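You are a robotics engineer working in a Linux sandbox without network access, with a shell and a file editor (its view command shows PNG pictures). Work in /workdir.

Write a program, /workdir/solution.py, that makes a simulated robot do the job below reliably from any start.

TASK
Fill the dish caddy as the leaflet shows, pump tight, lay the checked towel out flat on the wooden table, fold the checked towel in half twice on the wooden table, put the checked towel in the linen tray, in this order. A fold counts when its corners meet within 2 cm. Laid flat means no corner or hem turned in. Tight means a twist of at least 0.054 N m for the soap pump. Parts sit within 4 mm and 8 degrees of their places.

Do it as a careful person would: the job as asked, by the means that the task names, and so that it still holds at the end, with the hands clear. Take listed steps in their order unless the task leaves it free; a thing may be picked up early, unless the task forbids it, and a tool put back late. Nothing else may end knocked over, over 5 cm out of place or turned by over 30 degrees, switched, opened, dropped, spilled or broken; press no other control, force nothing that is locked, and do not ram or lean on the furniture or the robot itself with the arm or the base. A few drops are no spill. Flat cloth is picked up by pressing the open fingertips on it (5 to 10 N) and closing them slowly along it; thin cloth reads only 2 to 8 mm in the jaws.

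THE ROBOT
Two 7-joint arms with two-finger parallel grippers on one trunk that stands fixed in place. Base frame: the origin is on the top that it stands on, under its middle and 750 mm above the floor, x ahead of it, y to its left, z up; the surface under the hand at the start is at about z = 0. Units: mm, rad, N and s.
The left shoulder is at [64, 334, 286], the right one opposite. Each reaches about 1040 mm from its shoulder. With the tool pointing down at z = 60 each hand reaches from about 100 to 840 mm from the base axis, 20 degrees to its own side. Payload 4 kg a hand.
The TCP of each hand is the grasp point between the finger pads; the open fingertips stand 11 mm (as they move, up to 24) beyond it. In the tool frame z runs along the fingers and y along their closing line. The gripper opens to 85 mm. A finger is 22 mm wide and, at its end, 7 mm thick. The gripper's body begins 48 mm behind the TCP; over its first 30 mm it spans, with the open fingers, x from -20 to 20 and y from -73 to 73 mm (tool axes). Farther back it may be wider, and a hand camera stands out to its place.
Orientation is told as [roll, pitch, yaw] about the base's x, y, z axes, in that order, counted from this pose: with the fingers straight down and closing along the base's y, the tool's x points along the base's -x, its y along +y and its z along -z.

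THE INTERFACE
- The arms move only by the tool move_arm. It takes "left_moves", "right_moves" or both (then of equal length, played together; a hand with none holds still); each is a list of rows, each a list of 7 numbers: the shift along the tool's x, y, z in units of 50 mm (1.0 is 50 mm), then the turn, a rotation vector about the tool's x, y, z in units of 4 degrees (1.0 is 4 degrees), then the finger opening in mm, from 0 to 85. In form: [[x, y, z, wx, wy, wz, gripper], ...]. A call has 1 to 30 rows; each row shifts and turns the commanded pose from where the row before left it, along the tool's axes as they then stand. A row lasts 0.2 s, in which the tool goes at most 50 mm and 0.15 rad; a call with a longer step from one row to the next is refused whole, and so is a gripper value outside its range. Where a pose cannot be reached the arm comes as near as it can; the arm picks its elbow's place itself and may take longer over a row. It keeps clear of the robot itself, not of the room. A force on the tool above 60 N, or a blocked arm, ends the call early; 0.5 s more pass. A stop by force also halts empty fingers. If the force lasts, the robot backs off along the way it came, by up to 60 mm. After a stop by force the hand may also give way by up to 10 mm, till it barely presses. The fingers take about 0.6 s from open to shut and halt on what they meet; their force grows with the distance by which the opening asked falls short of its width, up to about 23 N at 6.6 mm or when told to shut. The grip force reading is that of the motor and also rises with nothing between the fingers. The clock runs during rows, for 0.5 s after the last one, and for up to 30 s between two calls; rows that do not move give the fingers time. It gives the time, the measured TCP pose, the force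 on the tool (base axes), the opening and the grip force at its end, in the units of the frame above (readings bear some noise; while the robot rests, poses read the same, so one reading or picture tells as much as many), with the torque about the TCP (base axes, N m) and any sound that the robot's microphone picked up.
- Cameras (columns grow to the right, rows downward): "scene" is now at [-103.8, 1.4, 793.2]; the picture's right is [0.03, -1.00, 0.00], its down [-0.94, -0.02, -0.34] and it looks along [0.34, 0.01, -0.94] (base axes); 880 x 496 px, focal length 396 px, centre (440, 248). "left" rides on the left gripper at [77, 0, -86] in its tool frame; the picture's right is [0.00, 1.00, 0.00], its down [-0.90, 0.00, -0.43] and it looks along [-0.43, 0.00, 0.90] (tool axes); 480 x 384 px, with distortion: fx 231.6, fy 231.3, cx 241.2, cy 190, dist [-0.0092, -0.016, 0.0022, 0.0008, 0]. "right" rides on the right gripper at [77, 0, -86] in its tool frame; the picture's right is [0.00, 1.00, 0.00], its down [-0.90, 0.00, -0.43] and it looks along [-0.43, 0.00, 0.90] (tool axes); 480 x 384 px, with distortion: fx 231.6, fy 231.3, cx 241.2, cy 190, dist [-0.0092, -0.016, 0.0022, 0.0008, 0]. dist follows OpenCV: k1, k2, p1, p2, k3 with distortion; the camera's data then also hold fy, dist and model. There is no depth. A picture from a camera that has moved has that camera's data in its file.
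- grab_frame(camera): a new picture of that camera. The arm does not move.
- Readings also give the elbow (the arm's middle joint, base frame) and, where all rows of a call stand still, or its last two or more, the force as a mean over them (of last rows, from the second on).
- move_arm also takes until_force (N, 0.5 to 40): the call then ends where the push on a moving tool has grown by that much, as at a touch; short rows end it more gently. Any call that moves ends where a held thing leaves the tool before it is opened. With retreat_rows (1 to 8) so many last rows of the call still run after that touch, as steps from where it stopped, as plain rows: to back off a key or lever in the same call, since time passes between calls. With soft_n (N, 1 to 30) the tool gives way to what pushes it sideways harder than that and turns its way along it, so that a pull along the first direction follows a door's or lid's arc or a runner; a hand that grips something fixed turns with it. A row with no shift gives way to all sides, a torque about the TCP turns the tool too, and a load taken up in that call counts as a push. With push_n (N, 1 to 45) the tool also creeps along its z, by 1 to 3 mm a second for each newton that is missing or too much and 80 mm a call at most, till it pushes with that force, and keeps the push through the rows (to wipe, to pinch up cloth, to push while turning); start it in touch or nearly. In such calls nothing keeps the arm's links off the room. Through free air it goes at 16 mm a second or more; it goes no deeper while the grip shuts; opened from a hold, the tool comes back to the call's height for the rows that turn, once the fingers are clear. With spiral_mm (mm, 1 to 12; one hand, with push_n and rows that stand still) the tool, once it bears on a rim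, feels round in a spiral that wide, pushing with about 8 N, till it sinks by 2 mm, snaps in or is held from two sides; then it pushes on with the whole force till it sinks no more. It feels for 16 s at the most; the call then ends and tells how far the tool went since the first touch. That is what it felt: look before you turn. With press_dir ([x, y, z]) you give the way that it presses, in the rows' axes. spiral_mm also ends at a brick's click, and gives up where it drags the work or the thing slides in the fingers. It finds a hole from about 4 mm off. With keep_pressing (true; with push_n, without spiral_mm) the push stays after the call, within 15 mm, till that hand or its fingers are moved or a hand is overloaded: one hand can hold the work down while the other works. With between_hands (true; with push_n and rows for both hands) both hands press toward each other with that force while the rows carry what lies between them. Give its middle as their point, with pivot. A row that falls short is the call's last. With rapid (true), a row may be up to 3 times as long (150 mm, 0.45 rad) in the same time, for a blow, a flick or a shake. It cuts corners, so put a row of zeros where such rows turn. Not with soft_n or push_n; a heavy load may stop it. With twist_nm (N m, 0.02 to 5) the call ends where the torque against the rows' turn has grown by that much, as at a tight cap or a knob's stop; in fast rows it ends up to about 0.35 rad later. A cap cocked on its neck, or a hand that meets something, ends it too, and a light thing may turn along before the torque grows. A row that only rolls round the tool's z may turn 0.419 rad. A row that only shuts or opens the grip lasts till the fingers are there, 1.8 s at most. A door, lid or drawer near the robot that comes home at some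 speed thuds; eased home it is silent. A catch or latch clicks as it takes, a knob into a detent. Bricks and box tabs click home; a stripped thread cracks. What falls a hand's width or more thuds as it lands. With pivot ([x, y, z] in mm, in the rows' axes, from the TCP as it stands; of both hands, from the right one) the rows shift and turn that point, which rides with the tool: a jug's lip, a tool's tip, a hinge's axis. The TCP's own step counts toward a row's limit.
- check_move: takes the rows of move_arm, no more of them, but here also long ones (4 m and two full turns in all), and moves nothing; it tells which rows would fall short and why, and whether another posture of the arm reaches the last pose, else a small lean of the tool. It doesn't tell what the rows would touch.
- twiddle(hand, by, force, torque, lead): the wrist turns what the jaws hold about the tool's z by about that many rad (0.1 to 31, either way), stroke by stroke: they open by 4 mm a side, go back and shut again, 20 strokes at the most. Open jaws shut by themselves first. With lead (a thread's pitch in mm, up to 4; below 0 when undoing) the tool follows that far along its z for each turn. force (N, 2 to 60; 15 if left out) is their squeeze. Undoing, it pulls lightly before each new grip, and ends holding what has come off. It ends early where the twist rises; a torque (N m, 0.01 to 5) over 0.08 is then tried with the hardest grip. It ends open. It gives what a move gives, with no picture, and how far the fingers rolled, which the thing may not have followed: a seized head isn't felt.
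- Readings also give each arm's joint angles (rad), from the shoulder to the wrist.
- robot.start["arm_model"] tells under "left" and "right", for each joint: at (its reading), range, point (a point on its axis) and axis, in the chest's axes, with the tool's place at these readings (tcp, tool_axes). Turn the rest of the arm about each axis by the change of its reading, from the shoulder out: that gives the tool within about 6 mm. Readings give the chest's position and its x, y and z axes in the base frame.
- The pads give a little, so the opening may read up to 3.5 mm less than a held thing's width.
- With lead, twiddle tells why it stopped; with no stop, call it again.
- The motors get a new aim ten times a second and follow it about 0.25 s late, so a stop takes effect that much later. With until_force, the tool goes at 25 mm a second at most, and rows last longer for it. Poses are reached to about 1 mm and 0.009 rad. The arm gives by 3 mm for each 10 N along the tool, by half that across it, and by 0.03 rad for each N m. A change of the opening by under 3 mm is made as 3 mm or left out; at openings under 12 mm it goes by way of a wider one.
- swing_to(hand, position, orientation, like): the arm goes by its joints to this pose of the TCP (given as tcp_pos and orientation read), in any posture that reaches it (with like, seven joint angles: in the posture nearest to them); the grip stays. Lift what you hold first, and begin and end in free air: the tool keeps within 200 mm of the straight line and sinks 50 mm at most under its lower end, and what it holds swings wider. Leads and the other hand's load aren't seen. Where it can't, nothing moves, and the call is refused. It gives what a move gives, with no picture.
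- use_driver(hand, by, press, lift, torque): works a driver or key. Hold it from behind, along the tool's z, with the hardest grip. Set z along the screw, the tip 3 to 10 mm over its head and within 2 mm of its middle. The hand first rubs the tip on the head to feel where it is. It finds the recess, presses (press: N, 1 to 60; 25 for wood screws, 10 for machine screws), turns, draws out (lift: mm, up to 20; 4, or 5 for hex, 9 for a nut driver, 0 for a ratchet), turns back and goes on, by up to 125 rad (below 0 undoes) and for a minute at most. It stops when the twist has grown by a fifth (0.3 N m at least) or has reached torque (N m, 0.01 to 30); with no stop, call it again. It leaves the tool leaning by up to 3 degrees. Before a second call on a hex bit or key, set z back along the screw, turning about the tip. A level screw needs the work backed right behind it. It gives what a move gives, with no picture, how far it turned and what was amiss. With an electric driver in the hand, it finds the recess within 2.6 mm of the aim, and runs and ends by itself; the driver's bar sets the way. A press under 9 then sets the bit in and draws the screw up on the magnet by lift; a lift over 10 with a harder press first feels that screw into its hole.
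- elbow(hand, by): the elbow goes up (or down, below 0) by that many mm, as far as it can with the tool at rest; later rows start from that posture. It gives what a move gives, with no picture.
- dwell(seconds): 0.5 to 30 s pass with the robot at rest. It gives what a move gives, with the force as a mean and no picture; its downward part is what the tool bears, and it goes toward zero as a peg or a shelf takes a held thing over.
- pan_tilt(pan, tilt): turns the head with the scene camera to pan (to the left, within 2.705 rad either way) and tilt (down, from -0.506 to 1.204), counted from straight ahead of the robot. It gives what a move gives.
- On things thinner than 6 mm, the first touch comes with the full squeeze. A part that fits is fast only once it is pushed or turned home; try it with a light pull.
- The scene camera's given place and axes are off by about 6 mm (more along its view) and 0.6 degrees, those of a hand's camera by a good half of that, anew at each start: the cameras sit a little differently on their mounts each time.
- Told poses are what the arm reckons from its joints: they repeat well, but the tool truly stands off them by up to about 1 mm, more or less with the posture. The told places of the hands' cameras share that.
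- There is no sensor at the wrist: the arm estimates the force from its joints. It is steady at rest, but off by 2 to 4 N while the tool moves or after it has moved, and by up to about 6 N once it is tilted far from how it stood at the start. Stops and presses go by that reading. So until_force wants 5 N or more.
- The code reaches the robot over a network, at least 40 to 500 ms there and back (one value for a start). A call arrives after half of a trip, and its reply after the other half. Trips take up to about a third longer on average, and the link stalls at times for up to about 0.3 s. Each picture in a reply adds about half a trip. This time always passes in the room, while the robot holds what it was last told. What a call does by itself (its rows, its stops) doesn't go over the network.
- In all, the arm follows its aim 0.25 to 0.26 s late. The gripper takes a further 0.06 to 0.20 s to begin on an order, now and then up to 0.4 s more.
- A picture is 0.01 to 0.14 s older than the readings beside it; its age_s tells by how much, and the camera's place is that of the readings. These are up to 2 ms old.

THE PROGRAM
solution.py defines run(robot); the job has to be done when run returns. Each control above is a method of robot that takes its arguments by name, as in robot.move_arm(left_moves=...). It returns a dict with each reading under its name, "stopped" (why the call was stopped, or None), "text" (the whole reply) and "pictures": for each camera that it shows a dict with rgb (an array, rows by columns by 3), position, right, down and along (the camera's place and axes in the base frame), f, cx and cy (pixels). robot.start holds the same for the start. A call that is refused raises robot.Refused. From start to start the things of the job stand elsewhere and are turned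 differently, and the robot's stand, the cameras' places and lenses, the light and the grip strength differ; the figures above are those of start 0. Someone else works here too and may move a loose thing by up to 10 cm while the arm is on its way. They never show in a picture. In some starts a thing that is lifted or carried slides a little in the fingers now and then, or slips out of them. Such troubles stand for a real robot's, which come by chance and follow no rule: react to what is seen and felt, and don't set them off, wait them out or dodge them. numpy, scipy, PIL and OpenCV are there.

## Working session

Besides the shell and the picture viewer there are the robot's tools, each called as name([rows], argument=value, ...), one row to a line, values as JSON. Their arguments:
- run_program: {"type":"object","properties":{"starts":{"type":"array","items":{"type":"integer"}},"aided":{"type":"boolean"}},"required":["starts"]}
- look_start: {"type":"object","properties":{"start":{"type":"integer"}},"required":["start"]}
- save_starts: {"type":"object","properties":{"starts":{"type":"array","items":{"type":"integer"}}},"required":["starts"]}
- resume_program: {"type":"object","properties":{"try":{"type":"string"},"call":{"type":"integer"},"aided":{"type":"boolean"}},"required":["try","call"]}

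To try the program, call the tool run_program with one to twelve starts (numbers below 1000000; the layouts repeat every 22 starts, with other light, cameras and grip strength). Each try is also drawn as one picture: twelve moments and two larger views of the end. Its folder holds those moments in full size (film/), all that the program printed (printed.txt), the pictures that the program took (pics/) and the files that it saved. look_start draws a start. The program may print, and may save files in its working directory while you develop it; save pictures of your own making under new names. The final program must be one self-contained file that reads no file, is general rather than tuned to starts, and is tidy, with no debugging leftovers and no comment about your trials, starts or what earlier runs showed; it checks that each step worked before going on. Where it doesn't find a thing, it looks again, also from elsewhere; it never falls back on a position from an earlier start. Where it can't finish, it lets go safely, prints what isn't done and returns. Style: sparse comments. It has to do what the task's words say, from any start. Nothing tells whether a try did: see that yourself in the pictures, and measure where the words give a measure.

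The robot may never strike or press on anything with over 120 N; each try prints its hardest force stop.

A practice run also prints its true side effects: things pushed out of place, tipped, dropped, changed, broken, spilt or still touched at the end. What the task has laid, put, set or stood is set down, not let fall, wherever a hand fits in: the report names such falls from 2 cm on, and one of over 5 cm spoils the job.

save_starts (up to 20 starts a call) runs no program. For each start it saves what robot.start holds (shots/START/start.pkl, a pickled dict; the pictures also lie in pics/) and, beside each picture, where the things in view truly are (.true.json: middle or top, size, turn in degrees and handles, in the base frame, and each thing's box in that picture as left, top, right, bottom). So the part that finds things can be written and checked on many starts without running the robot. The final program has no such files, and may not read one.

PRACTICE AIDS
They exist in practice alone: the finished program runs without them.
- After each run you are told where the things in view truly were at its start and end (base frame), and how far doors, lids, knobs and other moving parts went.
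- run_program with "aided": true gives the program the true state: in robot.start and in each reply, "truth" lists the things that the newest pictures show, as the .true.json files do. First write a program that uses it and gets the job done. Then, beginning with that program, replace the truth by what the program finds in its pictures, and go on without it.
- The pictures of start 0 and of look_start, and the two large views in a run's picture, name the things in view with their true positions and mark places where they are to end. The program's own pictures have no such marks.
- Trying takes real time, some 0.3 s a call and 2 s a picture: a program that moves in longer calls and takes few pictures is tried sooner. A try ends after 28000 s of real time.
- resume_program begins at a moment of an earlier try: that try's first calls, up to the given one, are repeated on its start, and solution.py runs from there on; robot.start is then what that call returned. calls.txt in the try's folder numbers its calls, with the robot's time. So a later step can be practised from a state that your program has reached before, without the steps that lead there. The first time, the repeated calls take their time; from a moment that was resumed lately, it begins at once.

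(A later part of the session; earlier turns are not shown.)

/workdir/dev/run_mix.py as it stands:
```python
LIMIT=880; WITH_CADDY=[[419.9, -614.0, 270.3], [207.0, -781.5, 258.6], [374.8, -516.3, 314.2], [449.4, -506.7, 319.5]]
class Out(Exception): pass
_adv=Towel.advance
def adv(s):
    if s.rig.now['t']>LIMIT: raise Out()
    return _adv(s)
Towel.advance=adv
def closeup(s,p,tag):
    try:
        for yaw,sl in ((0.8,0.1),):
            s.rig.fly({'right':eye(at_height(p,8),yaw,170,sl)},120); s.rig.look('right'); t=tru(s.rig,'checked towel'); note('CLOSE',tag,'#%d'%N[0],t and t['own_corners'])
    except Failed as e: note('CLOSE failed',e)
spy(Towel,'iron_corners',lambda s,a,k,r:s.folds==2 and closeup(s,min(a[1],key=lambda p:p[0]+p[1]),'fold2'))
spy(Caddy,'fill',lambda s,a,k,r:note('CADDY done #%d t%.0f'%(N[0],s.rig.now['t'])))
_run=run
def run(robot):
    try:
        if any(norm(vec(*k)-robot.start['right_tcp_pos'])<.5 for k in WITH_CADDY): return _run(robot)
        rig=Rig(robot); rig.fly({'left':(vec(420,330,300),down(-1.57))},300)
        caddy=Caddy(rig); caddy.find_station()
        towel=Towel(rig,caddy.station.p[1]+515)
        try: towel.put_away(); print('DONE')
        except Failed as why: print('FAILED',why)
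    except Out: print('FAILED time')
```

```bash
cd /workdir; ls dev | head -100; wc -l dev/*.py | tail -80; python3 dev/sum.py 102 | head -300
```

```text
base0.py
caddy.py
caddy_v1.py
caddy_v2.py
cat.py
cloth.py
cloth_v2.py
cloth_v3.py
core.py
dbg.py
dbg2.py
e1.py
e10.py
e11.py
e12.py
e13.py
e14.py
e15.py
e16.py
e17.py
e18.py
e2.py
e3.py
e4.py
e5.py
e6.py
e7.py
e8.py
e9.py
e_.py
ed.py
exp_fold.py
exp_move.py
exp_screw.py
exp_survey.py
hc.py
last.sh
lg.sh
log.txt
main.py
mk.sh
mkmix.sh
mkv.sh
mock.py
mont.py
parts.py
parts_v1.py
parts_v2.py
pp.py
run_caddy.py
run_e.py
run_flat.py
run_full.py
run_mix.py
run_mix0.py
run_x.py
seen.py
shapes.py
sheet.py
sm.py
sum.py
t1.py
t10.py
t11.py
t12.py
t13.py
t14.py
t15.py
t16.py
t17.py
t18.py
t19.py
t2.py
t20.py
t21.py
t22.py
t23.py
t24.py
t25.py
t26.py
t27.py
t28.py
t29.py
t3.py
t30.py
t31.py
t32.py
t33.py
t34.py
t35.py
t36.py
t37.py
t4.py
t5.py
t6.py
t7.py
t8.py
t9.py
tl.sh
top.py
    17 dev/e8.py
    10 dev/e9.py
   138 dev/e_.py
     6 dev/ed.py
   271 dev/exp_fold.py
    73 dev/exp_move.py
    13 dev/exp_screw.py
    19 dev/exp_survey.py
     5 dev/hc.py
    19 dev/main.py
    32 dev/mock.py
    18 dev/mont.py
   196 dev/parts.py
   186 dev/parts_v1.py
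   192 dev/parts_v2.py
     9 dev/pp.py
     6 dev/run_caddy.py
     8 dev/run_e.py
     8 dev/run_flat.py
     7 dev/run_full.py
    25 dev/run_mix.py
    23 dev/run_mix0.py
    21 dev/run_x.py
    10 dev/seen.py
   267 dev/shapes.py
    18 dev/sheet.py
    18 dev/sm.py
    21 dev/sum.py
    11 dev/t1.py
    28 dev/t10.py
     7 dev/t11.py
    36 dev/t12.py
    13 dev/t13.py
    16 dev/t14.py
    10 dev/t15.py
    13 dev/t16.py
    13 dev/t17.py
    12 dev/t18.py
     9 dev/t19.py
    18 dev/t2.py
    12 dev/t20.py
    13 dev/t21.py
    19 dev/t22.py
    13 dev/t23.py
     8 dev/t24.py
    19 dev/t25.py
    19 dev/t26.py
    14 dev/t27.py
    29 dev/t28.py
    19 dev/t29.py
    14 dev/t3.py
    21 dev/t30.py
    19 dev/t31.py
    19 dev/t32.py
    13 dev/t33.py
    28 dev/t34.py
    10 dev/t35.py
    13 dev/t36.py
     5 dev/t37.py
    13 dev/t4.py
    17 dev/t5.py
    10 dev/t6.py
    63 dev/t7.py
     8 dev/t8.py
    21 dev/t9.py
    14 dev/top.py
   686 dev/towel.py
   265 dev/towel_old.py
   394 dev/towel_v2.py
   456 dev/towel_v3.py
   534 dev/towel_v4.py
   563 dev/towel_v5.py
   600 dev/towel_v6.py
   641 dev/towel_v7.py
    18 dev/tr.py
     5 dev/two.py
    15 dev/util.py
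     1 dev/v.py
    25 dev/zoom.py
  8968 total
== 102_start21
SHORT #82 r goal[ 378.3 -662.4   51.8] at[ 381.7 -671.3   76.4] dR0.07 q[-0.2  0.7  0.4  2.2  1.9  0.4 -2.9] [ !sponge: the right hand fell short of its goal !sponge: stopped in row 1 (right hand): the force on the tool passed it SHORT #104 r goal[ 378.6 -662.5   52. ] at[ 384.3 -667.    75.6] dR0.10 q[-0.3  0.7  0.2  2.2  1.8  0.5 -2.8]  !sponge: the right hand fell short of its goal !sponge: stopped in row 1 (right hand): the force on the tool passed it !sponge: stopped in row 1 (right hand): the force on the tool passed it !sponge: stopped in row 1 (right hand): the force on the tool passed it !sponge: stopped in row 1 (right hand): the force on the tool passed it !sponge: stopped in row 1 (right hand): the force on the tool passed it !sponge: stopped in row 1 (right hand): the force on the tool passed it !sponge: stopped in row 1 (right hand): the force on the tool passed it !Stopped: the sponge could not be put in its place. !Not done: the sponge in its place, the flask in its place, the pump in
== 102_start22
slide#29 draw_out#39(a.21 c0) spread#56(a.25 c1) spread#74(a.51 c2) lay_out#97(a.81 c3) iron_corners#114(a1.00 c4 d-1,6,-8,-3 z1 R-5,5,-2,-8,5) fold_once#134(a1.00 c4 d0,6,-7,-3 z1 R-5,5,-2,-8,5) iron_corners#152(a.51 c4 G4,5 [[200,-83,1],[538,-82,1],[542,-82,2],[204,-86,2]] R7,1,7,-2,3) push_out#163(a.51 c4 G4,6 [[200,-83,1],[538,-82,1],[542,-82,2],[204,-87,2]] R7,-2,7,1,3)
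== 102_start23
slide#31 draw_out#41(a.23 c0) spread#58(a.28 c1) spread#76(a.47 c2) lay_out#98(a.84 c2) !a hand fell short of its goal spread#122(a.37 c0) spread#140(a.38 c1) spread#166(a.68 c1) spread#188(a.76 c2) lay_out#212(a.82 c3) !stopped in row 4 (right hand): the held thing left the tool spread#237(a.39 c1) spread#258(a.56 c2) lay_out#282(a.76 c2) skim#299(a.97 c2 d-34,-16,-66,-12 z2 R-31,12,-1,-6,15) lay_out#311(a.82 c3) skim#328(a1.00 c3 d-15,-5,-17,-17 z2 R-4,14,-14,-2,12) smooth#340(a1.01 c3 d-12,1,-20,-8 z3 R-7,16,-7,-1,7) skim#350(a1.01 c3 d-13,1,-18,-9 z3 R-4,11,-8,-1,5) spread#362(a1.01 c3 d-10,1,-18,-9 z3 R-3,10,-8,0,5) !the fingers missed the cloth skim#376(a.99 c2 d-20,1,-18,-11 z6 R-3,7,-9,-5,11) smooth#388(a1.01 c3 d-15,1,-17,-10 z6 R-1,6,-7,0,3) skim#398(a1.00 c3 d-14,-1,-19,-10 z6 R-2,6,-8,1,6) !FAILED time t867 (a1.00 c3 d-14,-1,-19,-10 z6)
== 102_start24
slide#29 draw_out#39(a.22 c1) spread#55(a.29 c1) spread#73(a.40 c2) lay_out#95(a.94 c2 d-76,-26,-66,-3 z6 R-53,-2,8,-5,17) iron_corners#112(a.99 c4 d-10,0,-6,-5 z2 R-10,-3,-6,2,4) fold_once#132(a.99 c4 d-8,0,-5,-5 z2 R-10,-4,-6,3,4) iron_corners#150(a.51 c4 G3,5 [[535,-87,1],[197,-84,1],[197,-86,3],[531,-89,4]] R7,0,3,-4,2) push_out#161(a.51 c4 G3,5 [[535,-87,1],[197,-84,1],[197,-86,3],[531,-89,3]] R7,0,3,-4,2) fold_again#176(a.50 c4 G4,5 [[591,-117,-1],[254,-113,1],[254,-116,3],[588,-119,2]] R7,-1,2,-6,3) iron_corners#198(a.26 c4 G13 x[1,1,3,-4] y[5,-3,-6,4] z[9,1,3,3] R-1,2,-2,1,3) push_out#213(a.26 c4 G13 x[1,1,2,-4] y[5,-3,-6,4] z[9,1,3,3] R-1,2,-2,1,3) slide#227 stow#237(a.26 c4 G13 x[1,1,2,-4] y[6,-3,-6,4] z[9,1,3,3] R-3,1,0,3,3) slide#259 !DONE t649 (a.32 c1 G15 x[-5,4,7,-7] y[5,1,-1,-6] z[11,6,8,8])
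== 102_start25
slide#34 draw_out#44(a.23 c0) spread#61(a.36 c1) lay_out#81(a.73 c2) spread#98(a.94 c4 d-64,-7,-6,-4 z1 R-7,-44,-3,6,14) lay_out#120(a.90 c4) !the fingers missed the cloth lay_out#134(a.88 c4) lay_out#155(a.89 c4) iron_corners#172(a1.00 c4 d0,3,-5,0 z8 R-3,6,-5,-3,4) iron_corners#193(a1.01 c4 d2,5,-2,2 z4 R-2,8,-6,-4,4) fold_once#205(a1.01 c4 d4,7,-2,2 z4 R0,8,-5,-3,3) iron_corners#223(a.51 c4 G2,3 [[199,-91,3],[535,-88,4],[537,-87,3],[199,-89,1]] R4,0,8,-3,2) push_out#234(a.51 c4 G2,3 [[199,-91,3],[535,-88,4],[537,-87,3],[198,-89,1]] R5,0,9,-3,2) fold_again#250(a.51 c4 G3,5 [[251,-115,3],[587,-124,3],[589,-123,-1],[251,-113,1]] R13,-3,-3,-2,2) iron_corners#270(a.26 c4 G11 x[-1,-3,7,-2] y[-3,2,1,0] z[2,4,7,1] R-2,6,0,5,2) push_out#286(a.26 c4 G10 x[-1,-3,7,-2] y[-3,2,1,0] z[2,4,6,1] R-1,6,0,5,2) slide#301 stow#311(a.26 c4 G11 x[-2,-3,7,-3] y[-2,2,0,0] z[2,4,6,1] R-2,9,-1,8,2) slide#332 !DONE t741 (a.31 c2 G21 x[1,-7,8,-1] y[-6,-2,12,-4] z[6,9,11,5])
== 102_start26
slide#31 draw_out#41(a.25 c1) SHORT #42 l goal[ 135.1 -207.   140. ] at[ 138.4 -191.9  138.8] dR0.06 q[ 0.9  0.9 -1.   1.4  0.8  1.2 -0.2] [ !the left hand fell short of its goal SHORT #43 l goal[ 138.4 -191.9  208.8] at[ 138.3 -192.   145.5] dR0.00 q[ 0.9  0.9 -1.   1.4  0.8  1.3 -0.2] [ draw_out#46(a.25 c2) spread#65(a.38 c2) !the fingers missed the cloth spread#79(a.39 c2) spread#97(a.33 c1) spread#120(a.71 c2) !the fingers missed the cloth spread#134(a.72 c1) lay_out#158(a.81 c4) !the fingers missed the cloth spread#172(a.79 c2) lay_out#194(a.88 c3) iron_corners#211(a1.01 c3 d-5,0,-17,-11 z20 R-2,5,-3,6,10) iron_corners#233(a1.01 c3 d-4,2,-15,-8 z18 R-3,5,-3,5,9) iron_corners#245(a1.01 c3 d-4,3,-15,-8 z18 R-3,5,-3,6,9) fold_once#257(a1.01 c3 d-4,3,-15,-8 z17 R-3,4,-3,6,8) iron_corners#275(a.52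 c3 G5,25 [[533,-87,2],[206,-76,22],[194,-83,1],[530,-91,1]] LOOSE R12,-2,9,-2,4) push_out#286(a.52 c4 G5,18 [[534,-87,2],[204,-79,15],[194,-83,1],[531,-91,1]] R13,-2,9,-2,4) draw_out#304(a.51 c3 G6,18 [[590,-116,0],[260,-108,16],[250,-111,1],[587,-121,0]] LOOSE R12,-2,6,-2,3) spread#320(a.45 c1) lay_out#342(a.53 c2) spread#359(a.90 c3) lay_out#381(a.91 c3) !FAILED time t870 (a.91 c3)
== 102_start27
slide#32 draw_out#42(a.24 c0) spread#58(a.26 c0) spread#78(a.50 c2) spread#103(a.43 c2) !the fingers missed the cloth spread#117(a.43 c2) !the fingers missed the cloth spread#131(a.42 c2) spread#150(a.44 c2) lay_out#173(a.92 c3) iron_corners#190(a1.01 c4 d-3,1,-4,0 z4 R0,10,-7,1,5) fold_once#212(a1.01 c4 d-3,3,-3,0 z5 R-1,9,-7,1,5) iron_corners#230(a.52 c4 G6,13 [[542,-76,1],[204,-84,1],[198,-86,2],[532,-85,2]] R14,-4,6,1,2) push_out#241(a.52 c4 G7,13 [[542,-76,1],[204,-84,1],[197,-86,2],[532,-85,2]] R14,-4,6,1,2) fold_again#256(a.52 c4 G7,14 [[591,-109,-3],[254,-106,1],[247,-108,2],[581,-118,2]] R13,-5,7,1,2) iron_corners#277(a.26 c4 G16 x[1,2,-5,1] y[6,0,-2,-3] z[14,1,2,5] R0,8,2,4,3) push_out#292(a.26 c4 G13 x[2,2,-4,0] y[5,0,-2,-3] z[11,1,2,4] R0,6,2,5,2) draw_out#306(a.27 c3 G12 x[1,3,-4,1] y[5,0,-2,-3] z[11,1,2,4] LOOSE R0,6,4,6,4) spread#323(a.34 c0) spread#346(a.61 c2) skim#370(a.97 c3 d-94,0,-49,-6 z4 R-15,-17,7,12,23) iron_corners#385(a1.00 c4 d-6,2,-8,-2 z15 R-4,-2,-4,7,4) iron_corners#406(a1.01 c4 d1,3,-5,-1 z4 R-6,0,-4,6,4) !FAILED time t882 (a1.01 c4 d1,3,-5,-1 z4)
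== 102_start29
slide#29 draw_out#39(a.23 c0) spread#57(a.36 c0) spread#77(a.66 c2) spread#95(a.49 c2) lay_out#120(a.91 c3) iron_corners#137(a1.00 c4 d-8,-2,-14,-1 z1 R1,2,-16,4,7) fold_once#159(a1.00 c4 d-7,-3,-8,0 z1 R0,3,-14,4,6) iron_corners#177(a.52 c4 G3,5 [[539,-87,1],[202,-91,1],[202,-94,2],[535,-86,3]] R7,1,8,-1,2) push_out#188(a.52 c4 G3,4 [[539,-86,1],[202,-91,1],[201,-94,2],[535,-86,3]] R7,1,8,-1,3) fold_again#202(a.51 c4 G3,6 [[590,-120,-3],[254,-114,1],[253,-117,2],[586,-119,2]] R4,-3,6,-1,2) iron_corners#224(a.26 c4 G8 x[3,-2,-3,2] y[-1,3,0,-1] z[6,1,3,4] R2,5,1,3,2) push_out#240(a.26 c4 G8 x[3,-2,-3,2] y[-1,3,0,-1] z[6,1,3,4] R2,5,1,3,1) slide#254 stow#264(a.26 c4 G9 x[4,-2,-4,2] y[-2,2,0,0] z[6,1,3,4] R0,6,2,4,2) !the fingers did not close on the cloth slide#285 push_out#295(a.23 c4 G19 x[11,-6,-7,3] y[-4,3,1,-1] z[6,1,2,4] R3,-16,0,-17,2) slide#307 stow#317(a.26 c4 G19 x[11,-6,-7,3] y[-4,4,1,-1] z[6,1,3,4] R2,3,0,1,2) !FAILED time t855 (a.26 c4 G19 x[11,-6,-7,3] y[-4,4,1,-1] z[6,1,3,4])
== 102_start30
slide#34 draw_out#44(a.21 c0) spread#61(a.31 c0) spread#79(a.52 c2) spread#97(a.39 c2) spread#115(a.24 c1) !stopped in row 11 (right hand): the held thing left the tool spread#135(a.30 c0) !stopped in row 3 (left hand): the held thing left the tool spread#155(a.40 c1)
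== 102_start31
!sponge: the sponge is not between the fingers !sponge: the fingers met something on the way to the sponge !sponge: the fingers met something on the way to the sponge !sponge: the fingers met something on the way to the sponge !sponge: the fingers met something on the way to the sponge !sponge: the fingers met something on the way to the sponge !sponge: the fingers met something on the way to the sponge !sponge: the fingers met something on the way to the sponge !sponge: the fingers met something on the way to the sponge !sponge: the fingers met something on the way to the sponge !Stopped: the sponge could not be put in its place. !Not done: the sponge in its place, the flask in its place, the pump in
== 102_start35
!sponge: swing_to was refused: it found no way there; nothing moved !pump: stopped in row 7 (right hand): the held thing left the tool
== 102_start37
!sponge: stopped in row 2 (right hand): the held thing left the tool slide#295 draw_out#305(a.24 c1) spread#321(a.31 c0) spread#339(a.51 c2) spread#363(a.87 c3) lay_out#386(a.85 c3) !the fingers missed the cloth spread#400(a.86 c2) lay_out#424(a.89 c2) iron_corners#441(a1.01 c4 d-2,-1,-11,-2 z1 R-1,5,-5,3,4) !FAILED time t872 (a1.01 c4 d-2,-1,-11,-2 z1)
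```

```bash
cd /workdir/dev; cat mk.sh mkmix.sh main.py; cat core.py
```

```text
cd /workdir/dev; cat core.py shapes.py parts.py caddy.py "$@" > ../solution.py; python3 -m pyflakes ../solution.py 2>/dev/null | head; python3 -c "import ast;ast.parse(open('../solution.py').read())"
# sh mkmix.sh LIMIT caddy_starts...
cd /workdir/dev; L=$1; shift
python3 - "$L" "$@" > run_mix.py <<'P'
import sys,pickle
K=[pickle.load(open(f'/workdir/shots/{s}/start.pkl','rb'))['right_tcp_pos'] for s in sys.argv[2:]]
print(f'LIMIT={sys.argv[1]}; WITH_CADDY={[list(map(float,k)) for k in K]}')
print(open('run_mix0.py').read())
P
sh mk.sh cloth.py towel.py main.py dbg.py dbg2.py run_mix.py


# ---------------------------------------------------------------- the job

def run(robot):
    rig = Rig(robot)
    caddy, towel = Caddy(rig), None
    try:
        rig.fly({"left": (vec(420, 330, 300), down(-1.57))}, 300)
        caddy.fill()
        towel = Towel(rig, caddy.station.p[1] + 515)
        towel.put_away()
        print("The caddy is filled, and the towel lies folded in the linen tray.")
    except Failed as why:
        print(f"Stopped: {why}.")
        left = [f"the {part.name} in its place" for part in PARTS if part.name not in caddy.done]
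        print("Not done:", ", ".join(left + (towel.undone() if towel else list(STAGES))))
        with contextlib.suppress(Failed):
            let_go(rig, HANDS, OPEN)
import collections
import contextlib
import functools
import itertools
import math

import cv2
import numpy as np
from scipy import ndimage, spatial
from scipy.spatial.transform import Rotation

UP = np.array([0.0, 0.0, 1.0])
POINTING_DOWN = np.diag([-1.0, 1.0, -1.0])
HANDS = ("left", "right")
OPEN = 85.0
WRIST = 309.0
LENS = np.array([77.0, 0.0, -86.0])


class Failed(Exception):
    """A step did not work."""


class Slipped(Failed):
    """A held thing left the fingers."""


class Short(Failed):
    """A hand did not get where it was sent."""


# ---------------------------------------------------------------- geometry

def vec(*a):
    return np.array(a, float)


def norm(v):
    return float(np.linalg.norm(v))


def unit(v):
    return np.asarray(v, float) / max(norm(v), 1e-9)


def rot(v):
    return Rotation.from_rotvec(np.asarray(v, float)).as_matrix()


def rotvec(R):
    return Rotation.from_matrix(R).as_rotvec()


def rz(a):
    c, s = math.cos(a), math.sin(a)
    return np.array([[c, -s, 0], [s, c, 0], [0, 0, 1.0]])


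def heading(v):
    return math.atan2(v[1], v[0])


def flat(a):
    return vec(math.cos(a), math.sin(a), 0)


def wrap(a, period=2 * math.pi):
    return (a + period / 2) % period - period / 2


def at_height(p, z):
    return vec(p[0], p[1], z)


def level_grid(low, high, res, z):
    x, y = np.meshgrid(np.arange(low[0], high[0], res), np.arange(low[1], high[1], res), indexing="ij")
    return np.stack([x, y, np.full(x.shape, float(z))], -1)


def disc(radius):
    n = 2 * int(round(radius)) + 1
    return cv2.getStructuringElement(cv2.MORPH_ELLIPSE, (n, n))


def down(yaw=0.0, lean=0.0):
    """Tool axes: fingers down, their tips leaning by `lean` toward the heading `yaw`."""
    return rz(yaw) @ rot([0, -lean, 0]) @ POINTING_DOWN


def spin_between(A, B):
    rel = B @ A.T
    return math.atan2(rel[1, 0] - rel[0, 1], rel[0, 0] + rel[1, 1])


def blend(start, goal, fractions, laps=0):
    """Poses on the straight line, with `laps` more turns about the vertical, and the angle turned."""
    (p0, R0), (p1, R1) = start, goal
    spin = spin_between(R0, R1)
    rest = rotvec(rz(-spin) @ R1 @ R0.T)
    spin += laps * 2 * math.pi
    return [(p0 + (p1 - p0) * t, rz(spin * t) @ rot(rest * t) @ R0) for t in fractions], abs(spin) + norm(rest)


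def eased(n):
    t = np.arange(1, n + 1) / n
    return t * t * (3 - 2 * t)


# ---------------------------------------------------------------- the robot

def tip_length(width):
    """How far the fingertips stand beyond the TCP."""
    return 24 - 13 * ((width - 10) / 75) ** 2


def hand_blocks(width):
    """Convex pieces of fingers and palm in the tool frame, as (z, y from, y to, half x) sections."""
    e, g = tip_length(width), width / 2
    finger = [[(e, g, g + 7, 11), (e - 18, g, g + 13, 11), (e - 38, g, g + 15, 11)],
              [(e - 36, g + 1, g + 17, 14), (e - 50, g + 1, g + 23, 17), (e - 62, g + 1, g + 31, 18)],
              [(e - 52, g, g + 20, 19), (-80, 8, 48 + g * 0.6, 19), (-100, 8, 48 + g * 0.4, 19)]]
    blocks = [[(x, s * y, z) for z, a, b, half in part for y in (a, b) for x in (-half, half)]
              for part in finger for s in (-1, 1)]
    blocks.append([(x, y, z) for z, half in ((-48, 20), (-100, 36)) for y in (-32, 32) for x in (-half, half)])
    return [np.array(b, float) for b in blocks]


class Arm:
    """Kinematics of one arm."""

    def __init__(self, model, chest):
        self.zero = np.array(model["at"])
        self.limit = np.array(model["range"])
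        self.point = np.array(model["point"]) + chest
        self.axis = np.array([unit(a) for a in model["axis"]])
        self.tcp = np.array(model["tcp"]) + chest
        self.axes = np.array(model["tool_axes"]).T

    def forward(self, q):
        turns = Rotation.from_rotvec(self.axis * (q - self.zero)[:, None]).as_matrix()
        R, t, points, axes = np.eye(3), np.zeros(3), [], []
        for p, a, T in zip(self.point, self.axis, turns):
            points.append(R @ p + t)
            axes.append(R @ a)
            t = R @ (p - T @ p) + t
            R = R @ T
        return R @ self.tcp + t, R @ self.axes, np.array(points), np.array(axes)

    def follow(self, q, p, R, steps=8):
        """The joint angles nearest to q that reach the pose, and the miss in mm."""
        miss = 1e9
        for _ in range(steps):
            tp, tR, points, axes = self.forward(q)
            err = np.r_[p - tp, 300 * rotvec(R @ tR.T)]
            miss = norm(err)
            if miss < 0.5:
                break
            J = np.vstack([np.cross(axes, tp - points).T, 300 * axes.T])
            step = J.T @ np.linalg.solve(J @ J.T + 100 * np.eye(6), err)
            q = q + step * min(1, 0.5 / max(norm(step), 1e-9))
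        return q, miss

    def margin(self, q):
        return float(np.min(np.minimum(q - self.limit[:, 0], self.limit[:, 1] - q)))

    def solve(self, p, R):
        """The elbow-up posture for a pose and its margin to the joints' ends (below 0: out of reach)."""
        out = heading(p - WRIST * R[:, 2] - self.point[0])
        q = vec(out * np.sign(self.axis[0, 2]), 0.4, 0, 1.6, 0, 1.15, 0)
        _, tR, _, axes = self.forward(q)
        q[6] = spin_between(tR, R) * np.sign(axes[6, 2])
        q, miss = self.follow(q, p, R, 25)
        q = wrap(q)
        return q, min(self.margin(q), q[3] - 0.3) if miss < 2 else -1.0


class View:
    """A picture with its camera."""

    def __init__(self, picture):
        self.tool = None
        self.rgb = np.ascontiguousarray(picture["rgb"])
        self.h, self.w = self.rgb.shape[:2]
        self.pos = np.array(picture["position"], float)
        u, _, vt = np.linalg.svd(np.array([picture[k] for k in ("right", "down", "along")], float).T)
        self.R = u @ vt
        self.f = vec(picture["f"], picture.get("fy", picture["f"]))
        self.c = vec(picture["cx"], picture["cy"]) - 0.5
        self.dist = np.array(picture.get("dist", np.zeros(5)), float)
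        self.told = self.pos, self.R
        self.free = np.ones((self.h, self.w), np.uint8)

    def mount(self, offset):
        """Corrects the camera's place by a shift (mm) and a turn (mrad) in its own axes."""
        pos, R = self.told
        self.pos, self.R = pos + R @ offset[:3], R @ rot(offset[3:] / 1000)

    def mask_hand(self, p, R, width):
        self.tool = p, R
        for block in hand_blocks(width):
            hull = cv2.convexHull(np.clip(self.project(p + block @ R.T), -2000, 2000).astype(np.int32))
            cv2.fillConvexPoly(self.free, hull, 0)
        self.free = cv2.erode(self.free, disc(10))

    def sees(self, P):
        uv = self.project(P)
        u, v = np.rint(uv[..., 0]).astype(int), np.rint(uv[..., 1]).astype(int)
        inside = (u >= 2) & (u < self.w - 2) & (v >= 2) & (v < self.h - 2) & ((P - self.pos) @ self.R[:, 2] > 20)
        return inside & (self.free[np.clip(v, 0, self.h - 1), np.clip(u, 0, self.w - 1)] > 0)

    def distort(self, n):
        k1, k2, p1, p2, k3 = self.dist
        x, y = n[..., 0], n[..., 1]
        r2 = np.minimum(x * x + y * y, 2.2)
        k = 1 + r2 * (k1 + r2 * (k2 + r2 * k3))
        return np.stack([x * k + 2 * p1 * x * y + p2 * (r2 + 2 * x * x),
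                         y * k + 2 * p2 * x * y + p1 * (r2 + 2 * y * y)], -1)

    def project(self, P):
        c = (np.asarray(P, float) - self.pos) @ self.R
        return self.distort(c[..., :2] / np.maximum(c[..., 2:], 1.0)) * self.f + self.c

    def rays(self, uv):
        goal = (np.asarray(uv, float) - self.c) / self.f
        n = goal.copy()
        for _ in range(6):
            n += goal - self.distort(n)
        d = np.concatenate([n, np.ones(n.shape[:-1] + (1,))], -1) @ self.R.T
        return d / np.linalg.norm(d, axis=-1, keepdims=True)

    def on_plane(self, uv, z=0.0):
        d = self.rays(uv)
        return self.pos + d * (z - self.pos[2]) / np.minimum(d[..., 2:], -1e-3)


class Rig:
    """Moves the hands along poses and takes pictures."""

    def __init__(self, robot):
        self.robot = robot
        self.now = robot.start
        chest = np.array(robot.start["chest position"])
        self.arm = {h: Arm(robot.start["arm_model"][h], chest) for h in HANDS}
        self.grip = {h: OPEN if self.width(h) > 20 else 0.0 for h in HANDS}
        self.offset = {camera: np.zeros(6) for camera in HANDS + ("scene",)}

    def pos(self, hand):
        return np.array(self.now[hand + "_tcp_pos"], float)

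    def axes(self, hand):
        return Rotation.from_euler("xyz", self.now[hand + "_orientation"]).as_matrix() @ POINTING_DOWN

    def pose(self, hand):
        return self.pos(hand), self.axes(hand)

    def joints(self, hand):
        return np.array(self.now[hand + "_joint angles"], float)

    def width(self, hand):
        return self.now[hand + "_width"]

    def force(self, hand):
        return np.array(self.now[hand + "_wrist_force"], float)

    def call(self, name, **args):
        try:
            self.now = getattr(self.robot, name)(**args)
        except self.robot.Refused as why:
            raise Failed(f"{name} was refused: {why}")
        stopped = self.now["stopped"]
        if stopped and "left the tool" in stopped:
            raise Slipped(stopped)
        return stopped

    def look(self, camera):
        view = View(self.robot.grab_frame(camera=camera)["pictures"][camera])
        view.mount(self.offset[camera])
        if camera in HANDS:
            view.mask_hand(*self.pose(camera), self.width(camera))
        return view

    def trace(self, paths, grips=None, **options):
        """Sends each hand through its list of poses, one row each. Returns why it stopped, if it did."""
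        rows = {}
        for hand, poses in paths.items():
            p0, R0 = self.pose(hand)
            rows[hand] = []
            for i, (p, R) in enumerate(poses):
                grip = self.grip[hand] if grips is None else grips[i]
                row = *(R0.T @ (p - p0) / 50), *(rotvec(R0.T @ R) / math.radians(4)), grip
                rows[hand].append([float(x) for x in row])
                p0, R0 = p, R
            self.grip[hand] = rows[hand][-1][-1]
        for i in range(0, max(map(len, rows.values())), 30):
            stopped = self.call("move_arm", **{h + "_moves": r[i:i + 30] for h, r in rows.items()}, **options)
            if stopped:
                return stopped
        return None

    def route(self, hand, goal):
        """Which way round the wrist should turn: (margin to the joints' ends, laps, angle)."""
        arm, start, options = self.arm[hand], self.pose(hand), []
        for laps in (0, 1, -1):
            angle = blend(start, goal, [], laps)[1]
            if laps and (angle > 7.5 or options[0][0] >= 0):
                continue
            n = math.ceil(max(angle / 0.4, norm(goal[0] - start[0]) / 70, 1))
            q, worst = self.joints(hand), 0.0
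            for p, R in blend(start, goal, np.arange(1, n + 1) / n, laps)[0]:
                q, miss = arm.follow(q, p, R)
                worst = min(worst, arm.margin(q), 0 if miss < 3 else -1)
            options.append((worst, laps, angle))
        return max(options, key=lambda o: o[0] - 0.01 * o[2])

    def move(self, goals, step=45, ease=False, **options):
        """Straight lines to a pose for one hand or both. A stop that was not asked for is a failure."""
        if not goals:
            return None
        routes = {h: self.route(h, goal) for h, goal in goals.items()}
        rows = max(max(norm(goals[h][0] - self.pos(h)) / step, r[2] / 0.14) for h, r in routes.items())
        n = max(1, math.ceil(rows * (1.5 if ease else 1)))
        fractions = eased(n) if ease else np.arange(1, n + 1) / n
        stopped = self.trace({h: blend(self.pose(h), goal, fractions, routes[h][1])[0]
                              for h, goal in goals.items()}, **options)
        if options:
            return stopped
        if stopped:
            raise Failed(stopped)
        for hand, (p, R) in goals.items():
            if norm(self.pos(hand) - p) > 12 or norm(rotvec(self.axes(hand).T @ R)) > 0.12:
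                raise Short(f"the {hand} hand fell short of its goal")
        return None

    def shift(self, hands, by, **options):
        return self.move({h: (self.pos(h) + by, self.axes(h)) for h in hands}, **options)

    def set_grip(self, hands, width):
        self.trace({h: [self.pose(h)] for h in hands}, [width])

    def raise_elbow(self, hand):
        best = self.arm[hand].forward(self.arm[hand].solve(*self.pose(hand))[0])[2][3]
        elbow = np.array(self.now[hand + "_elbow"])
        if norm(elbow - best) > 110 and best[2] > elbow[2] + 10:
            self.call("elbow", hand=hand, by=float(best[2] - elbow[2]))

    def is_twisted(self, hand):
        """Whether the upper arm has drifted round, toward the end of its joints."""
        q = self.joints(hand)
        return abs(q[2]) > 0.9 or q[1] < -0.15

    def fly(self, goals, height):
        """Up to a safe height, across, and down to the goals."""
        self.move({h: (at_height(self.pos(h), height), self.axes(h)) for h in goals if self.pos(h)[2] < height - 5})
        across = {h: (at_height(p, max(p[2], height)), R) for h, (p, R) in goals.items()}
        for hand, (p, R) in across.items():
            self.raise_elbow(hand)
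            if self.route(hand, (p, R))[0] < -0.08:
                self.swing(hand, p, R)
        self.move(across)
        for hand in goals:
            self.raise_elbow(hand)
        if any(p[2] < height for p, _ in goals.values()):
            self.move(goals)

    def swing(self, hand, p, R):
        """Changes the arm's posture by its joints, well above the table."""
        high = 330
        for _ in range(4):
            if self.pos(hand)[2] < high - 15:
                with contextlib.suppress(Short):
                    self.move({hand: (at_height(self.pos(hand), high), self.axes(hand))})
        if self.pos(hand)[2] < 130:
            raise Short(f"the {hand} hand cannot rise")
        p = at_height(p, max(p[2], high))
        self.call("swing_to", hand=hand, position=p.tolist(), like=self.arm[hand].solve(p, R)[0].tolist(),
                  orientation=Rotation.from_matrix(R @ POINTING_DOWN).as_euler("xyz").tolist())
```

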